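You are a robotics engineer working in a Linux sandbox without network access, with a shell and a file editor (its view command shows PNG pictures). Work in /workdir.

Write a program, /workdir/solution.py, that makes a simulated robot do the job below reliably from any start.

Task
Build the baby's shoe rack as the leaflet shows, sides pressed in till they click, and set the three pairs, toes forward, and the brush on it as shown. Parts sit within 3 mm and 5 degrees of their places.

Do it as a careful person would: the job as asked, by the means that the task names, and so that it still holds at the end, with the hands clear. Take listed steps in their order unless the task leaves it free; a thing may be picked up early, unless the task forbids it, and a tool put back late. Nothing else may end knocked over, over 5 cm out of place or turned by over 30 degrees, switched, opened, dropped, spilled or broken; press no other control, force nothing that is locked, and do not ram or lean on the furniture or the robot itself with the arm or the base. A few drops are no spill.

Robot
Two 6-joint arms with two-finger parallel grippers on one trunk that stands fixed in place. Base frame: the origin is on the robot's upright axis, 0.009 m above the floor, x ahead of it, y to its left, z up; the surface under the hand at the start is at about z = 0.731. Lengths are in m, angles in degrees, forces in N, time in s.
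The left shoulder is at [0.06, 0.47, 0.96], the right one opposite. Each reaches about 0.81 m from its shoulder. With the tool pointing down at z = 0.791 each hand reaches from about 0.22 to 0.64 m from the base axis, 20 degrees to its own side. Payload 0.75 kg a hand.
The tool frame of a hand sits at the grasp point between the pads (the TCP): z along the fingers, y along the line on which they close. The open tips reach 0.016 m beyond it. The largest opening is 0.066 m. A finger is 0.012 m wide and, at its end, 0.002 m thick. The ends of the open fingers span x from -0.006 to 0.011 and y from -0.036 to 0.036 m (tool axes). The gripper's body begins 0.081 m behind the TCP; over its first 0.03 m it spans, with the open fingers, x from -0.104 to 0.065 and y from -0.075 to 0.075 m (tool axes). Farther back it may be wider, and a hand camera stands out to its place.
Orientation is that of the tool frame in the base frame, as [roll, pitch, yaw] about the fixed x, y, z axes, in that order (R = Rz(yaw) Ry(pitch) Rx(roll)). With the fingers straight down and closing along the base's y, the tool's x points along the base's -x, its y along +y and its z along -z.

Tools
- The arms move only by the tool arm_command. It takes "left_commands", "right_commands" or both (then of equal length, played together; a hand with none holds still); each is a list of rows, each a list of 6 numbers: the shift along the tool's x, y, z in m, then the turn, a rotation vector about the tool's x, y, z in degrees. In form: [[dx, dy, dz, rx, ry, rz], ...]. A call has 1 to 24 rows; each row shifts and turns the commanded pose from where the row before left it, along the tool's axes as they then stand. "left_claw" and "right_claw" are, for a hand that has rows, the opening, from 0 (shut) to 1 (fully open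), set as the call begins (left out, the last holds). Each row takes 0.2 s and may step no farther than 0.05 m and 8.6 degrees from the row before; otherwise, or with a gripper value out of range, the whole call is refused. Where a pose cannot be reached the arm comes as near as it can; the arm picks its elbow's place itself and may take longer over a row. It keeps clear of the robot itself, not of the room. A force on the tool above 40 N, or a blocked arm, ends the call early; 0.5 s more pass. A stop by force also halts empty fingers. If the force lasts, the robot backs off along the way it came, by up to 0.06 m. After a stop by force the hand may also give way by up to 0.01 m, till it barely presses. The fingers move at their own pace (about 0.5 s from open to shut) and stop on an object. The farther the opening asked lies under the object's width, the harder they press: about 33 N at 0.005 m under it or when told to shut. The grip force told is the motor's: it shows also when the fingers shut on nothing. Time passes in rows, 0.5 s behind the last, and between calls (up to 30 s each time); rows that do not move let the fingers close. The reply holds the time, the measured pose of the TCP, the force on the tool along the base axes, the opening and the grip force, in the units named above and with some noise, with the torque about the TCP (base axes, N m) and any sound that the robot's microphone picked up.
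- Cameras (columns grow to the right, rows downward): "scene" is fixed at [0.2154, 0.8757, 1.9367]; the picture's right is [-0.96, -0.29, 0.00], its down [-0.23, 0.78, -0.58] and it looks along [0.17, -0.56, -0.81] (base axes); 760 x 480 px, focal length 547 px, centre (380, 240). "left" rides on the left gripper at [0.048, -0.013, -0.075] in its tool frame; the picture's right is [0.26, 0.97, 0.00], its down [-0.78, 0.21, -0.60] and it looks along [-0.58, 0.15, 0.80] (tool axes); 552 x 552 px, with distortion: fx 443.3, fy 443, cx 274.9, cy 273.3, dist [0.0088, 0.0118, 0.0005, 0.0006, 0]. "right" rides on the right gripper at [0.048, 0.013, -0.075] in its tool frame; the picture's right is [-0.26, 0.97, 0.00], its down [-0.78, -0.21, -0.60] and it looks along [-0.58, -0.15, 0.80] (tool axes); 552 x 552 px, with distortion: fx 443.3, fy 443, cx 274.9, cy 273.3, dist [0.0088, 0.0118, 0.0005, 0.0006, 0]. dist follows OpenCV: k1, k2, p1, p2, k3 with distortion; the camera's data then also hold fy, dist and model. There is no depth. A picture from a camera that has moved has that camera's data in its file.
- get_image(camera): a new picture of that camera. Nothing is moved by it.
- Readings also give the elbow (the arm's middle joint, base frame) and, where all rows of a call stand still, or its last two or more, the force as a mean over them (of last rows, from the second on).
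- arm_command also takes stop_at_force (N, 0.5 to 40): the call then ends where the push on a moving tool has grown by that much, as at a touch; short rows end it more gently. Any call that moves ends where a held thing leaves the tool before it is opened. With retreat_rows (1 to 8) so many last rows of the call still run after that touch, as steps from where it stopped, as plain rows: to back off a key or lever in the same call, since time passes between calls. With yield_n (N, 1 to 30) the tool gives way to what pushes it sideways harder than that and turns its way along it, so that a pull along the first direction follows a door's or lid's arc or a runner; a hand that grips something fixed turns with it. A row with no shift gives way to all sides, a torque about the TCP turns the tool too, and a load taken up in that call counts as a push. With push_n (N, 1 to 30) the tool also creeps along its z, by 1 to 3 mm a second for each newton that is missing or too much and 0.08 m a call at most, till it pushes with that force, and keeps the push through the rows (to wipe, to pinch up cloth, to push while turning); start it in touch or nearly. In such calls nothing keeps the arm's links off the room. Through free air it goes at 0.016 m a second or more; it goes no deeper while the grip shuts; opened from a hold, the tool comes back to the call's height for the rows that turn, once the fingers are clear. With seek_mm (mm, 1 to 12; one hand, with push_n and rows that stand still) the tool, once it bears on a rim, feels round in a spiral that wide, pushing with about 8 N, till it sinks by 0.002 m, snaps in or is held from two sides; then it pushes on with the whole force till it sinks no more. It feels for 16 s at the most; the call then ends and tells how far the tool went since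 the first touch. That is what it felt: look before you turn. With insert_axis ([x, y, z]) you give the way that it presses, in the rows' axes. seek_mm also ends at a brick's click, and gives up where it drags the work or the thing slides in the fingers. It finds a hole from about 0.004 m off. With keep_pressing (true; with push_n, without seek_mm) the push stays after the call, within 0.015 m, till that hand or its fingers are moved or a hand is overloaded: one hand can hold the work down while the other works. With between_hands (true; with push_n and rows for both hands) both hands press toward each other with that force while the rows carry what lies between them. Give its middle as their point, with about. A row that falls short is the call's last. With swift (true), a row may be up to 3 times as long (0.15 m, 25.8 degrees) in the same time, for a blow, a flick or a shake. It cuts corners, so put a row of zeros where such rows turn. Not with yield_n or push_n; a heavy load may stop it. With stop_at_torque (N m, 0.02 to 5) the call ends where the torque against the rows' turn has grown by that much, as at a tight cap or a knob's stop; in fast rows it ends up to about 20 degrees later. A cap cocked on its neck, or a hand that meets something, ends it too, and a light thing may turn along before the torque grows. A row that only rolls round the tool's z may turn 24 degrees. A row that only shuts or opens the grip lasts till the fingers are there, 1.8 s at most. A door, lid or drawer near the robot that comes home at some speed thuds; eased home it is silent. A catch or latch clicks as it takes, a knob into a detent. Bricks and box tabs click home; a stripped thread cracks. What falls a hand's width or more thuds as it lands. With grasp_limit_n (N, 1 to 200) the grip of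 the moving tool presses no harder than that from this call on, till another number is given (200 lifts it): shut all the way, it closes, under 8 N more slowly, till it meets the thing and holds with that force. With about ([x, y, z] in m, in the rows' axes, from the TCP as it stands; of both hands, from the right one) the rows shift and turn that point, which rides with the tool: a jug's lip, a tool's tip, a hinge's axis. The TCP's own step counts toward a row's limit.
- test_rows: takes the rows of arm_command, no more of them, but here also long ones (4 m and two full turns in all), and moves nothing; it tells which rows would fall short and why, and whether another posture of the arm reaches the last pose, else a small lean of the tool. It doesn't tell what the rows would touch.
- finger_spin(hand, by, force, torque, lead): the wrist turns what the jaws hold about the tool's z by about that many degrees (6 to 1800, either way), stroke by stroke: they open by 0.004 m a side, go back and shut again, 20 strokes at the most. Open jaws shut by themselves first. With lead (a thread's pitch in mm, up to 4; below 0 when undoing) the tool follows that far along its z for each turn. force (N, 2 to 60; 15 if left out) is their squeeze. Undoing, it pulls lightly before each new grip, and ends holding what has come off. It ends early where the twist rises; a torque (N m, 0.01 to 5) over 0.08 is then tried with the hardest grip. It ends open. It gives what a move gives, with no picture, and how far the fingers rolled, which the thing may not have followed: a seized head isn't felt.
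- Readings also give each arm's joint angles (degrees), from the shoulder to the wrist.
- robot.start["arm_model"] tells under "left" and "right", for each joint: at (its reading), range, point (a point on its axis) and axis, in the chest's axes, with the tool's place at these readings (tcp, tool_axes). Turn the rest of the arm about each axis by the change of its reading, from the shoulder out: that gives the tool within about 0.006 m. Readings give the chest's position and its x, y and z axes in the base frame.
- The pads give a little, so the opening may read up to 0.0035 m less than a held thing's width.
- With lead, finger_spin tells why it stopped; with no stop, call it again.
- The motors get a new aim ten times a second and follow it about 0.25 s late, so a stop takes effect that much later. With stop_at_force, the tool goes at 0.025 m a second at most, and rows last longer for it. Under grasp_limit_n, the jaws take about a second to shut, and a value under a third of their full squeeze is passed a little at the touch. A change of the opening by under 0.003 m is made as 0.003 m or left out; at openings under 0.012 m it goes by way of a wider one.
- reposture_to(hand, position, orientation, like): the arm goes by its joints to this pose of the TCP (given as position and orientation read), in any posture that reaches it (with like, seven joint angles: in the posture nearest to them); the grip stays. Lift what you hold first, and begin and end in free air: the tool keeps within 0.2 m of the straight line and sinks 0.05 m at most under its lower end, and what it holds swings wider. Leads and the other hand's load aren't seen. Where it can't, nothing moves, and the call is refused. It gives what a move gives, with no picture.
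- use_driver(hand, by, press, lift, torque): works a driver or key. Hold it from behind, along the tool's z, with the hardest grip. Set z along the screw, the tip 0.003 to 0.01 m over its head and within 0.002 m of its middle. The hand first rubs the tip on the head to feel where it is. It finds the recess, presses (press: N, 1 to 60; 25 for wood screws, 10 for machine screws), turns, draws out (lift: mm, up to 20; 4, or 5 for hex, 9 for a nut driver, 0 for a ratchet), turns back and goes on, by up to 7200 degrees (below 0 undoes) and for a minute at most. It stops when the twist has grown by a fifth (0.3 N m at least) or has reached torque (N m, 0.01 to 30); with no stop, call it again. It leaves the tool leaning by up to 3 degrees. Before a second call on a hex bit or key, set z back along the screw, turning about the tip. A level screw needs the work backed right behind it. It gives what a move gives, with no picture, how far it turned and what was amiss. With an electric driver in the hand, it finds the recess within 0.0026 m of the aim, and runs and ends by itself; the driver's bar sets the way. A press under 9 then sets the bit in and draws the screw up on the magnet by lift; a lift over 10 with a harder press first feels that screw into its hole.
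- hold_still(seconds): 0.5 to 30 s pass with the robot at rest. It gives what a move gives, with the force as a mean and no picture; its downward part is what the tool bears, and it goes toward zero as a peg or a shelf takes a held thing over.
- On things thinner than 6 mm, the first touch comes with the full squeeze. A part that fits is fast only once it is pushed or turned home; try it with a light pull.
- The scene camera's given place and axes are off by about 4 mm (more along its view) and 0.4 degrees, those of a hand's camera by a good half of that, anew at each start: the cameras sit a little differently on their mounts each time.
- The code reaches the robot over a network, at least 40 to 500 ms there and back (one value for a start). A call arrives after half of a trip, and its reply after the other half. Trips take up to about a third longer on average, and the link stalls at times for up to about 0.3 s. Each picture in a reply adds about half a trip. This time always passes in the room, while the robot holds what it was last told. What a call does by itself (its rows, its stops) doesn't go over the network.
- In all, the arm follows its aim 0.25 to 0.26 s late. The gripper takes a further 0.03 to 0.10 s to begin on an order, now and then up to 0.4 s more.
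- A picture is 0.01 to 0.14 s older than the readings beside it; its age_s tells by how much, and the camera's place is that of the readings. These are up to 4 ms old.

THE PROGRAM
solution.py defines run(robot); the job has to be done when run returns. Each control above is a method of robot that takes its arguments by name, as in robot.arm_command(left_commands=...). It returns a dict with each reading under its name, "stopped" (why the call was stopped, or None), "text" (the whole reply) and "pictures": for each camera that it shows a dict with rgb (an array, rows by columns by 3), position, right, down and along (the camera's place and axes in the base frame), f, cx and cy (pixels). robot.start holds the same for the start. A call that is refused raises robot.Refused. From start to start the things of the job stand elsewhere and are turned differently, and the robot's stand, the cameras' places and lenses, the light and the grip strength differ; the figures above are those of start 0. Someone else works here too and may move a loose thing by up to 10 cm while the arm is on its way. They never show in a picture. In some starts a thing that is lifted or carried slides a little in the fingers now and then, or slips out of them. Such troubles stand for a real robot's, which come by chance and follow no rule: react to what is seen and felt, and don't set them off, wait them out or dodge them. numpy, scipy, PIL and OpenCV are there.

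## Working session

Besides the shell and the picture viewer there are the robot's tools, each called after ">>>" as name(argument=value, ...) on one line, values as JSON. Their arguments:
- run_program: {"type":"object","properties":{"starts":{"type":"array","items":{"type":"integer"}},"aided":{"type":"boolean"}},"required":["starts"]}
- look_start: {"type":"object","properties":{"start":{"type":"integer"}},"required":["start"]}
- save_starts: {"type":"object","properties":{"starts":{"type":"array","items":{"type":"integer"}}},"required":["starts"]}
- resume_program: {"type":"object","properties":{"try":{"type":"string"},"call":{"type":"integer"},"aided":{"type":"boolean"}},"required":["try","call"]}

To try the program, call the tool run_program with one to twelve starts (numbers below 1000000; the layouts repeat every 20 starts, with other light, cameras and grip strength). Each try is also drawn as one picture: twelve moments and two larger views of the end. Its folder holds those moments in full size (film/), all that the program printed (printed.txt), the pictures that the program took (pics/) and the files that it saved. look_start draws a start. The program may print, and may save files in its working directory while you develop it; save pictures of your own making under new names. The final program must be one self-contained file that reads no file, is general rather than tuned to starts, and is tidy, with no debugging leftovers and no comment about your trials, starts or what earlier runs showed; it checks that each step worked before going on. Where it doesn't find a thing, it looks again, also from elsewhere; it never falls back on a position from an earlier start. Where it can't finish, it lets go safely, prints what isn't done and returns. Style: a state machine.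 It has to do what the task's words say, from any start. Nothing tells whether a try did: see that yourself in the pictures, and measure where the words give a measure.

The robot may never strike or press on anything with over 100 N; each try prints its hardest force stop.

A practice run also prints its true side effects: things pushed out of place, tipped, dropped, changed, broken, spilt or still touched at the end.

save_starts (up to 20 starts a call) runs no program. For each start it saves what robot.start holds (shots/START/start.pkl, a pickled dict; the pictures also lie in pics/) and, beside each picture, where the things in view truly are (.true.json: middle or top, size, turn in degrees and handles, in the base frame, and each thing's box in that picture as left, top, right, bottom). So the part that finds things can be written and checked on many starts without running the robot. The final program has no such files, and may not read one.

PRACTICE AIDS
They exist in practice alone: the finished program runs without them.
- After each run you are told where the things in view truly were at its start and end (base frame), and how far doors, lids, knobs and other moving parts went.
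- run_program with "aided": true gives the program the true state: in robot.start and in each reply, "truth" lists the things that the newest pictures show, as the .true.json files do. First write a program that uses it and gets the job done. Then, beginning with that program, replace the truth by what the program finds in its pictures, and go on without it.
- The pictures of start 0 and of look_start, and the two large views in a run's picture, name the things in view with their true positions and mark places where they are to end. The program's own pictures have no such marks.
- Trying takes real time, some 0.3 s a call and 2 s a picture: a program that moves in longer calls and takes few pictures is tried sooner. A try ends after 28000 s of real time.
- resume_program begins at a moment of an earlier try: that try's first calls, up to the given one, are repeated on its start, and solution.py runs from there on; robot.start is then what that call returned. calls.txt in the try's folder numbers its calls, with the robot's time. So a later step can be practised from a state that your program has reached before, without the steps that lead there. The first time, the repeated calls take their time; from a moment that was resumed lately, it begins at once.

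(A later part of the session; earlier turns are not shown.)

```bash
cd /workdir/dev; cat ../src/80_skills.py; cat ev2.py; python3 ev2.py '04[24]*' 2>&1 | tail -20
```

```text
# ------------------------------------------------------------------ skills

SETTLING = spread(0.5, 1, 0.5, 1.5, 1, 1.5)


def rise(arm, height=APPROACH, way=UP):
    """Draws the hand off in a straight line, as far as the arm can."""
    start, solve = arm.tool.frames(arm.target)[6], arm.tool.solver(DEG)
    path = [solve(shift(*share * height * way) @ start) for share in (0.04, 0.12, 0.25, 0.45, 0.7, 1)]
    arm.follow([arm.target] + [q for q in path if q is not None])


def confirm(arm, part):
    """Makes sure with the hand's camera that a part lies where it is thought to."""
    arm.room.observe(arm.camera)
    if part.misses or part.scatter(arm.tool) > 3:
        raise Trouble(f"the {part.shape.name} isn't where it was")


def hover(part, how):
    """Brings the hand over a part; the robot's aim drifts with every row, so it is set afresh here."""
    arm = how.arm
    clear_way(how)
    travel(arm, arm.joints(shift(*how.height * how.way) @ part.pose @ how.grasp.tool), how.gap)
    arm.reposture(arm.target)
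    confirm(arm, part)


def push_along(part, how, way):
    """Pushes a part over the table with a fingertip against its end."""
    arm, tool, ahead = how.arm, part.pose @ how.grasp.tool, 4 * (part.pose @ how.grasp.contact)[:3, 0]
    arm.glide(shift(*24 * how.way) @ tool, gap=how.grasp.width, pause=0)
    arm.home_in(shift(*20 * how.way) @ tool, [FINGERTIP], 1.2)
    arm.glide(tool, 4, pause=0)
    arm.glide(shift(*ahead) @ tool, 2, pause=0)
    note("push", arm.force, apply(arm.tool.pose, FINGERTIP) - apply(shift(*ahead) @ tool, FINGERTIP))
    arm.glide(shift(*ahead + way) @ tool, 4)
    note("push", arm.force, apply(arm.tool.pose, FINGERTIP) - apply(shift(*ahead + way) @ tool, FINGERTIP))
    part.settle(None, pushed(part.pose, how.grasp, way), LYING * [8, 8, 1, 1, 1, 8])
    note("predicted", fmt(to_twist(part.pose)))
    rise(arm, way=how.way)


def drag_along(part, how, pose):
    """Drags a part over the table to a pose."""
    take(part, how)
    how.arm.glide(shift(z=3) @ pose @ how.grasp.tool, 4)
    let_go(how.arm, how.gap)
    part.settle(None, pose, LYING * [6, 6, 1, 1, 1, 5])


def take(part, how):
    """Comes down round a part and shuts the fingers on it."""
    arm, tool = how.arm, part.pose @ how.grasp.tool
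    tips = apply(tool, np.vstack(finger_points(FINGER_HULL[:4], how.gap)))
    over = (apply(part.pose, corners(part.shape.bounds)) @ how.way).max() - (tips @ how.way).min() + 6
    arm.glide(shift(*(over + 4) * how.way) @ tool, pause=0)
    arm.home_in(shift(*over * how.way) @ tool, corners([-15, 0, 16, 20, 0, 16]), 0.3 + how.play / 6)
    confirm(arm, part)
    arm.glide(tool, 5, pause=2)
    note("take", "at grasp", fmt(to_twist(inverse(part.pose @ how.grasp.tool) @ arm.tool.pose)), arm.force)
    if (arm.tool.pose - tool)[:3, 3] @ how.way > 4.5:
        raise Trouble(f"the fingers don't get round the {part.shape.name}")
    clasp(arm, part, how.grasp)


def clasp(arm, part, grasp):
    part.attach(arm.tool)
    part.nominal = shift(y=-apply(part.local @ grasp.tool, FINGERTIP)[1]) @ part.nominal
    part.blur(SETTLING)
    arm.held, arm.grasp = part, grasp
    arm.glimpse.put(part, np.eye(4), 2 * part.shape.error + spread(0.3, 0.3, 0.7, 0.5, 0.3, 0.1))
    arm.grip(0, 5)
    note("closed", arm.gap, "of", grasp.width)
    watch_load(arm, [] if grasp.roll else [arm.camera], 0)
    part.blur(SETTLING * [1, 0.3, 1, 1, 1, 0.3])


def lift(arm):
    """Lifts what was taken; the opening tells whether it has turned square to the fingers."""
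    part, grasp, square, base = arm.held, arm.grasp, arm.grasp.outcomes[0], arm.room.base
    under_platform = FIXTURES[0, 3] + 6 - apply(part.relative(base)[0], skin(part.shape))[:, 0].min()
    if under_platform > 0:
        rise(arm, under_platform + 6, base.pose[:3, 0] + 0.1 * UP)
    rise(arm)
    if grasp.roll and (abs(grasp.roll) <= 8 or arm.gap < 0.47 * (grasp.width + square.width)):
        arm.grasp = square
        part.put(arm.tool, part.local @ grasp.tool @ inverse(square.tool), SETTLING * [4, 1, 4, 2, 1, 1.5])


def pass_on(part, give, get):
    """Takes a part out of the other hand, which draws off; if that fails, the empty hand draws off instead."""
    keeper, leaver = give, get
    get.gap = min(get.grasp.width + 22, OPEN)
    try:
        take(part, get)
        keeper, leaver = get, give
    finally:
        part.attach(keeper.arm.tool)
        part.face, leaver.arm.held = keeper.arm.grasp.face, None
        leaver.arm.grip(leaver.grasp.width + 22, 4)
        rise(leaver.arm, STANDOFF, leaver.way)


def check_hold(arm):
    if not arm.holds():
        raise Trouble(f"the {arm.hand} hand doesn't hold the {arm.held.shape.name}")


def watch_load(arm, cameras, slide=1.0):
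    """Looks at the held part, which may have slid in the fingers."""
    check_hold(arm)
    arm.held.blur(slide * spread(2, 0.1, 2, 0.2, 2, 0.2))
    for camera in cameras:
        arm.room.observe(camera)
    note("in hand", fmt(to_twist(arm.grasp.tool @ arm.held.local)), arm.held.scatter(arm.tool), "gap", arm.gap)


def foot_of(shape):
    return corners(shape.bounds * [0.85, 0.95, 0, 0.85, 0.95, 0])


def stray(room, part, goal):
    """How far a part lies to the side of a pose on the plinth."""
    foot = foot_of(part.shape)
    return norm((apply(part.relative(room.plinth)[0], foot) - apply(goal, foot))[:, :2]).max()


def hold_over(arm, goal, height, tolerance):
    """Brings the held part right above a pose on the plinth, until the cameras agree that it is there."""
    room, part = arm.room, arm.held
    for _ in range(3):
        tool = shift(z=height) @ room.plinth.pose @ goal @ inverse(part.local)
        arm.glide(shift(z=4) @ tool, pause=0)
        arm.home_in(tool, apply(part.local, foot_of(part.shape)), tolerance)
        watch_load(arm, [arm.camera, room.other(arm).camera], 0.2)
        note("over", stray(room, part, goal))
        if stray(room, part, goal) < tolerance + 0.7:
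            break


def lower(arm, pose):
    """Lowers the held part to a pose in short steps; returns how far above it the part comes to rest."""
    tool, touch = pose @ inverse(arm.held.local), 6.5 if arm.held.shape in GUIDED else 4.5

    def height():
        return apply(arm.tool.pose, FINGERTIP)[2] - apply(tool, FINGERTIP)[2]

    aim = height()
    while 1 < height() < aim + 14 and norm(arm.force * [0.7, 0.7, 1]) < touch:
        aim -= np.clip(height() + 1, 2, 4)
        arm.glide(shift(z=aim) @ tool, 3, pause=2)
    note("lowered", height(), fmt(to_twist(inverse(pose) @ arm.held.pose)), arm.force)
    return height()


def put_down(arm, goal, depth, tolerance):
    """Sets the held part into a pose on the plinth, starting over if it catches or lands beside it."""
    room, part, aim = arm.room, arm.held, goal
    for attempt in range(4):
        hold_over(arm, aim, depth + 3, max(0.7, tolerance / 3))
        short = lower(arm, room.plinth.pose @ aim)
        down = short < (2.5 if arm.grasp.firm else 9)
        if down and (part.shape in GUIDED or stray(room, part, goal) < tolerance + 0.4 * attempt):
            return
        miss = (goal - part.relative(room.plinth)[0])[:2, 3]
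        if part.shape is SIDE and short < depth - 2:
            # One end has caught. Held behind its middle, a side sinks the deeper if that is the front end.
            miss = np.array([0, 1.3 * np.sign(depth / 2 - short)])
        aim = shift(*np.clip(0.6 * miss, -1, 1)) @ aim
        rise(arm, depth + 18)
        inspect(room, part, 0.5, room.plinth, most=1)
    raise Trouble(f"the {part.shape.name} doesn't go into its place")


def press(arm):
    """Pushes straight down, harder and harder, until something clicks or the fingers slip."""
    room, force, q, level = arm.room, 10, arm.tool.q, arm.tool.pose[2, 3]
    for _ in range(12):
        if room.clicked or arm.force[2] > 34 or norm(arm.force) > 36 or arm.tool.pose[2, 3] < level - 9:
            break
        arm.follow([q] * 2, push=force, pause=2)
        force += min(5, 37 - norm(arm.force))
    note("press", room.clicked, force, arm.force, arm.tool.pose[2, 3] - level)
    arm.follow([arm.tool.q], pause=2)
    room.plinth.blur(LYING * [0.5, 0.5, 0, 0, 0, 0.15])


def let_go(arm, gap):
    """Opens the fingers and draws them off upward."""
    part = arm.held
    part.attach(arm.room.plinth if over_plinth(arm.room, part) else None)
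    part.blur(spread(1, 1, 2, 2, 2, 1) * (1 if arm.grasp.firm else 3))
    arm.held = None
    arm.grip(gap, 4)
    rise(arm)


def feel_load(arm):
    """Shuts the fingers anew after a trouble, and notes if their part is gone."""
    if arm.held:
        arm.held.setbacks += 1
        arm.grip(0)
        if not arm.holds():
            arm.held.lose()
            arm.held = None
            arm.grip(arm.gap + 6)


def get_clear(arm):
    if leeway_of(arm, apart=-np.inf)(arm.target) < 15:
        rise(arm)


def aim_afresh(arm):
    if not arm.synced:
        arm.reposture(arm.target)


def make_room(arm):
    other = arm.room.other(arm)
    if not arm.held and between(bulk(arm, arm.tool.q), bulk(other, other.tool.q)) < 60:
        travel(arm, arm.rest)
from lib import *
from scipy.optimize import least_squares
Y=[-110,-78,-46,-14,20,52,84,116];BAR=np.array([[0,y,(29.4,84.4)[i//4]+8*(i%4==3)] for i,y in enumerate(Y)]);rows=[]
for d in [d for a in sys.argv[1:] for d in sorted(glob.glob('/workdir/runs/'+a))]:
    if 'placed 17' not in open(d+'/printed.txt').read() and 'placed 16' not in open(d+'/printed.txt').read(): continue
    T=pickle.load(open(d+'/log.pkl','rb'))[-1][2]['truth'];R=load_job(d+'/end.pkl',None).room;P=[t for t in T if 'plinth' in t['name']]
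    c=np.array(P[0]['centre'])*1e3;pts=lambda ks:np.array([t['centre'] for t in T if any(k in t['name'] for k in ks)]).reshape(-1,3)*1e3
    loc=lambda p,v:(p-c-[*v[:2],0])@turn(2,np.radians(P[0]['yaw']+v[2]))[:3,:3]
    def err(p,G): e=p[:,None]-G;return e[range(len(p)),norm(e).argmin(1)]
    v=least_squares(lambda v:np.r_[err(loc(pts(['slat','rail']),v),BAR).ravel(),v*1.5],[0,0,0],loss='cauchy').x;S=loc(pts(['shoe']),v)+[0,0,8];yw=[t['yaw']-P[0]['yaw']-v[2] for t in T if 'shoe' in t['name']]
    for k,sl in enumerate(sum(STEPS[3:],[])):
        for p in R.pieces:
            if p.slot is sl:
                g=apply(sl.poses[0],middle_of(p.shape));i=norm(S-g).argmin();L=p.relative(R.plinth)[0]
                rows.append([k,*(S[i]-g)[:2],(yw[i]+90)%180-90,*(apply(L,middle_of(p.shape))-g)[:2],(heading(L)/DEG+90)%180-90])
A=np.array(rows);np.set_printoptions(precision=1)
for k in range(7): B=A[A[:,0]==k];print(k,len(B),'true',B[:,1:4].mean(0),B[:,1:4].std(0),'own',B[:,4:].mean(0),B[:,4:].std(0),'true-own',(B[:,1:4]-B[:,4:]).mean(0),(B[:,1:4]-B[:,4:]).std(0))
print(np.sort(norm(A[:,1:3]))[-8:],np.sort(abs(A[:,3]))[-6:],np.sort(norm(A[:,4:6]))[-6:])
0 23 true [ 2.5 -0.  -0.3] [8.9 0.7 0.6] own [ 0.5 -0.  -0.3] [0.8 0.7 0.7] true-own [ 2.  -0.  -0.1] [8.7 0.5 0.7]
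1 23 true [-0.3 -0.1  0.5] [0.9 0.9 0.7] own [ 0.2 -0.1  0.3] [1.  0.7 0.6] true-own [-0.5  0.   0.1] [0.3 0.5 0.5]
2 23 true [-0.5  0.2 -0.3] [0.6 0.9 0.6] own [-0.5  0.3 -0. ] [0.7 0.8 0.7] true-own [-0.  -0.1 -0.2] [0.6 0.4 0.3]
3 23 true [-0.8  0.2  0.7] [0.7 0.7 0.7] own [-0.3  0.3  0.4] [0.6 0.6 0.7] true-own [-0.5 -0.1  0.3] [0.5 0.5 0.5]
4 23 true [ 0.8 -0.  -0.7] [0.8 0.8 0.8] own [ 0.3  0.  -0.4] [0.9 0.7 1. ] true-own [ 0.5 -0.1 -0.3] [0.6 0.5 0.7]
5 23 true [0.  0.2 0.3] [0.7 0.6 0.7] own [ 0.4  0.2 -0.1] [0.6 0.7 0.9] true-own [-0.4 -0.   0.3] [0.4 0.5 0.5]
6 23 true [-0.8 -0.3 -0.1] [0.8 0.6 0.6] own [-0.6  0.1  0. ] [0.7 0.5 0.4] true-own [-0.2 -0.3 -0.1] [0.4 0.5 0.3]
[ 2.1  2.1  2.1  2.2  2.3  2.4  2.4 44.2] [1.6 1.7 1.8 1.9 1.9 2. ] [2.  2.  2.1 2.1 2.2 2.3]
```

```bash
cd /workdir/runs/044_start257; ls; ls film; tail -5 printed.txt; cd /workdir/dev; python3 - <<E
import pickle
L=pickle.load(open('/workdir/runs/044_start257/log.pkl','rb'))
for k in range(1,30):
    T=L[-k][2].get('truth') if isinstance(L[-k][2],dict) else None
    if T: print(k,L[-k][0],[t['name'] for t in T if 'shoe' in t['name']].__len__())
E
```

```text
calls.txt
end.pkl
film
film.png
job0066.pkl
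job0096.pkl
job0126.pkl
job0214.pkl
job0299.pkl
job0351.pkl
job0406.pkl
job0445.pkl
job0487.pkl
job0497.pkl
job0501.pkl
job0519.pkl
job0559.pkl
job0603.pkl
job0659.pkl
job0718.pkl
job0749.pkl
job0786.pkl
job0814.pkl
job0852.pkl
job0897.pkl
job0950.pkl
job0954.pkl
job0982.pkl
job1035.pkl
job1072.pkl
job1078.pkl
job1116.pkl
job1122.pkl
log.pkl
notes.txt
pics
printed.txt
solution.py
v0005.jpg
v0007.jpg
v0010.jpg
v0012.jpg
v0014.jpg
v0017.jpg
v0020.jpg
v0022.jpg
v0024.jpg
v0026.jpg
v0029.jpg
v0031.jpg
v0033.jpg
v0036.jpg
v0039.jpg
v0041.jpg
v0043.jpg
v0046.jpg
v0049.jpg
v0051.jpg
v0053.jpg
v0056.jpg
v0059.jpg
v0061.jpg
v0064.jpg
v0066.jpg
v0068.jpg
v0070.jpg
v0074.jpg
v0077.jpg
v0081.jpg
v0084.jpg
v0088.jpg
v0089.jpg
v0095.jpg
v0096.jpg
v0098.jpg
v0102.jpg
v0105.jpg
v0108.jpg
v0110.jpg
v0113.jpg
v0118.jpg
v0119.jpg
v0125.jpg
v0126.jpg
v0128.jpg
v0134.jpg
v0138.jpg
v0141.jpg
v0143.jpg
v0145.jpg
v0147.jpg
v0149.jpg
v0151.jpg
v0158.jpg
v0159.jpg
v0162.jpg
v0163.jpg
v0168.jpg
v0169.jpg
v0176.jpg
v0181.jpg
v0182.jpg
v0188.jpg
v0191.jpg
v0192.jpg
v0200.jpg
v0203.jpg
v0204.jpg
v0213.jpg
v0214.jpg
v0216.jpg
v0220.jpg
v0223.jpg
v0226.jpg
v0228.jpg
v0230.jpg
v0232.jpg
v0235.jpg
v0238.jpg
v0245.jpg
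v0246.jpg
v0253.jpg
v0254.jpg
v0261.jpg
v0268.jpg
v0269.jpg
v0276.jpg
v0277.jpg
v0283.jpg
v0284.jpg
v0298.jpg
v0299.jpg
v0301.jpg
v0305.jpg
v0310.jpg
v0313.jpg
v0315.jpg
v0320.jpg
v0322.jpg
v0324.jpg
v0326.jpg
v0332.jpg
v0333.jpg
v0339.jpg
v0340.jpg
v0348.jpg
v0349.jpg
v0351.jpg
v0353.jpg
v0357.jpg
v0360.jpg
v0363.jpg
v0365.jpg
v0368.jpg
v0370.jpg
v0373.jpg
v0375.jpg
v0381.jpg
v0382.jpg
v0389.jpg
v0393.jpg
v0394.jpg
v0403.jpg
v0404.jpg
v0406.jpg
v0408.jpg
v0412.jpg
v0415.jpg
v0418.jpg
v0420.jpg
v0424.jpg
v0426.jpg
v0428.jpg
v0431.jpg
v0435.jpg
v0436.jpg
v0444.jpg
v0445.jpg
v0447.jpg
v0451.jpg
v0455.jpg
v0458.jpg
v0460.jpg
v0464.jpg
v0466.jpg
v0468.jpg
v0471.jpg
v0477.jpg
v0478.jpg
v0486.jpg
v0487.jpg
v0489.jpg
v0494.jpg
v0497.jpg
v0499.jpg
v0501.jpg
v0504.jpg
v0506.jpg
v0508.jpg
v0511.jpg
v0513.jpg
v0515.jpg
v0517.jpg
v0519.jpg
v0521.jpg
v0525.jpg
v0530.jpg
v0534.jpg
v0537.jpg
v0539.jpg
v0542.jpg
v0544.jpg
v0549.jpg
v0550.jpg
v0558.jpg
v0559.jpg
v0561.jpg
v0566.jpg
v0571.jpg
v0575.jpg
v0577.jpg
v0579.jpg
v0581.jpg
v0584.jpg
v0591.jpg
v0592.jpg
v0600.jpg
v0601.jpg
v0603.jpg
v0605.jpg
v0609.jpg
v0613.jpg
v0616.jpg
v0618.jpg
v0620.jpg
v0622.jpg
v0624.jpg
v0626.jpg
v0633.jpg
v0634.jpg
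v0641.jpg
v0642.jpg
v0649.jpg
v0650.jpg
v0658.jpg
v0659.jpg
v0661.jpg
v0665.jpg
v0668.jpg
v0671.jpg
v0673.jpg
v0675.jpg
v0677.jpg
v0680.jpg
v0682.jpg
v0689.jpg
v0690.jpg
v0696.jpg
v0697.jpg
v0705.jpg
v0708.jpg
v0709.jpg
v0717.jpg
v0718.jpg
v0720.jpg
v0722.jpg
v0726.jpg
v0729.jpg
v0732.jpg
v0734.jpg
v0737.jpg
v0741.jpg
v0742.jpg
v0748.jpg
v0749.jpg
v0751.jpg
v0756.jpg
v0759.jpg
v0762.jpg
v0764.jpg
v0766.jpg
v0768.jpg
v0771.jpg
v0776.jpg
v0777.jpg
v0785.jpg
v0786.jpg
v0788.jpg
v0792.jpg
v0795.jpg
v0798.jpg
v0800.jpg
v0804.jpg
v0807.jpg
v0808.jpg
v0813.jpg
v0814.jpg
v0816.jpg
v0823.jpg
v0826.jpg
v0829.jpg
v0831.jpg
v0834.jpg
v0836.jpg
v0838.jpg
v0842.jpg
v0843.jpg
v0851.jpg
v0852.jpg
v0854.jpg
v0858.jpg
v0861.jpg
v0864.jpg
v0866.jpg
v0869.jpg
v0871.jpg
v0873.jpg
v0880.jpg
v0881.jpg
v0887.jpg
v0888.jpg
v0896.jpg
v0897.jpg
v0899.jpg
v0901.jpg
v0905.jpg
v0909.jpg
v0912.jpg
v0914.jpg
v0916.jpg
v0918.jpg
v0920.jpg
v0926.jpg
v0927.jpg
v0935.jpg
v0940.jpg
v0941.jpg
v0949.jpg
v0950.jpg
v0952.jpg
v0954.jpg
v0956.jpg
v0960.jpg
v0963.jpg
v0966.jpg
v0968.jpg
v0971.jpg
v0974.jpg
v0975.jpg
v0981.jpg
v0982.jpg
v0984.jpg
v0991.jpg
v0995.jpg
v0999.jpg
v1001.jpg
v1003.jpg
v1005.jpg
v1007.jpg
v1010.jpg
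v1011.jpg
v1019.jpg
v1025.jpg
v1026.jpg
v1034.jpg
v1035.jpg
v1037.jpg
v1041.jpg
v1044.jpg
v1047.jpg
v1049.jpg
v1053.jpg
v1055.jpg
v1057.jpg
v1062.jpg
v1063.jpg
v1071.jpg
v1072.jpg
v1074.jpg
v1076.jpg
v1078.jpg
v1080.jpg
v1084.jpg
v1088.jpg
v1091.jpg
v1093.jpg
v1097.jpg
v1099.jpg
v1102.jpg
v1109.jpg
v1110.jpg
v1115.jpg
v1116.jpg
v1118.jpg
v1120.jpg
v1122.jpg
00_0s.png
01_63s.png
02_112s.png
03_192s.png
04_304s.png
05_463s.png
06_644s.png
07_892s.png
08_1105s.png
09_1362s.png
10_1593s.png
11_1849s.png
The rack is built and filled.
placed 17 moves 24 troubles 1
1 get_image 6
2 arm_command 7
3 arm_command 7
4 arm_command 7
5 arm_command 7
6 get_image 7
7 arm_command 7
8 get_image 7
9 arm_command 7
10 get_image 7
11 arm_command 7
12 get_image 7
13 get_image 7
14 arm_command 7
15 arm_command 7
16 arm_command 7
17 arm_command 7
18 get_image 7
19 get_image 7
20 arm_command 7
21 arm_command 7
22 arm_command 7
23 arm_command 7
24 arm_command 7
25 arm_command 7
26 get_image 7
27 arm_command 7
28 arm_command 7
29 get_image 7
```

```bash
cd /workdir/dev; python3 final.py; cp ../solution.py /tmp/final_v2.py; wc ../solution.py; grep -n "note(\|truth\|open(\|pickle\|imwrite" ../solution.py; sed -n 1,40p ../solution.py; df -h /workdir | tail -1
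```

```text
2590 lines; long: []
used once: ['run']
attributes never read: []
unused in outline {'eye'}
undefined: set()
  2589  15587 127244 ../solution.py
"""Builds the baby's shoe rack and sets the shoes and the brush on it.

Lengths are in millimetres and angles in radians. The world frame is the base
frame lowered or raised so that z = 0 is the table top. One Kalman filter holds
the errors of the arms and cameras together with the pose of every part; it is
fed by fitting the parts' outlines to the pictures.
"""
import contextlib
import copy
import functools
import itertools
from types import SimpleNamespace as Record

import cv2
import numpy as np
from scipy.ndimage import binary_fill_holes, gaussian_filter1d
from scipy.spatial.transform import Rotation

DEG = np.pi / 180
HANDS = ("left", "right")
UP = np.array([0.0, 0.0, 1.0])


# ---------------------------------------------------------------- geometry

def turn(axis, angle):
    c, s = np.cos(angle), np.sin(angle)
    i, j = (axis + 1) % 3, (axis + 2) % 3
    pose = np.eye(4)
    pose[i, i], pose[i, j], pose[j, i], pose[j, j] = c, -s, s, c
    return pose


def shift(x=0.0, y=0.0, z=0.0):
    pose = np.eye(4)
    pose[:3, 3] = x, y, z
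    return pose


def from_twist(twist):
/dev/vda        252G   25G   57G  31% /
```

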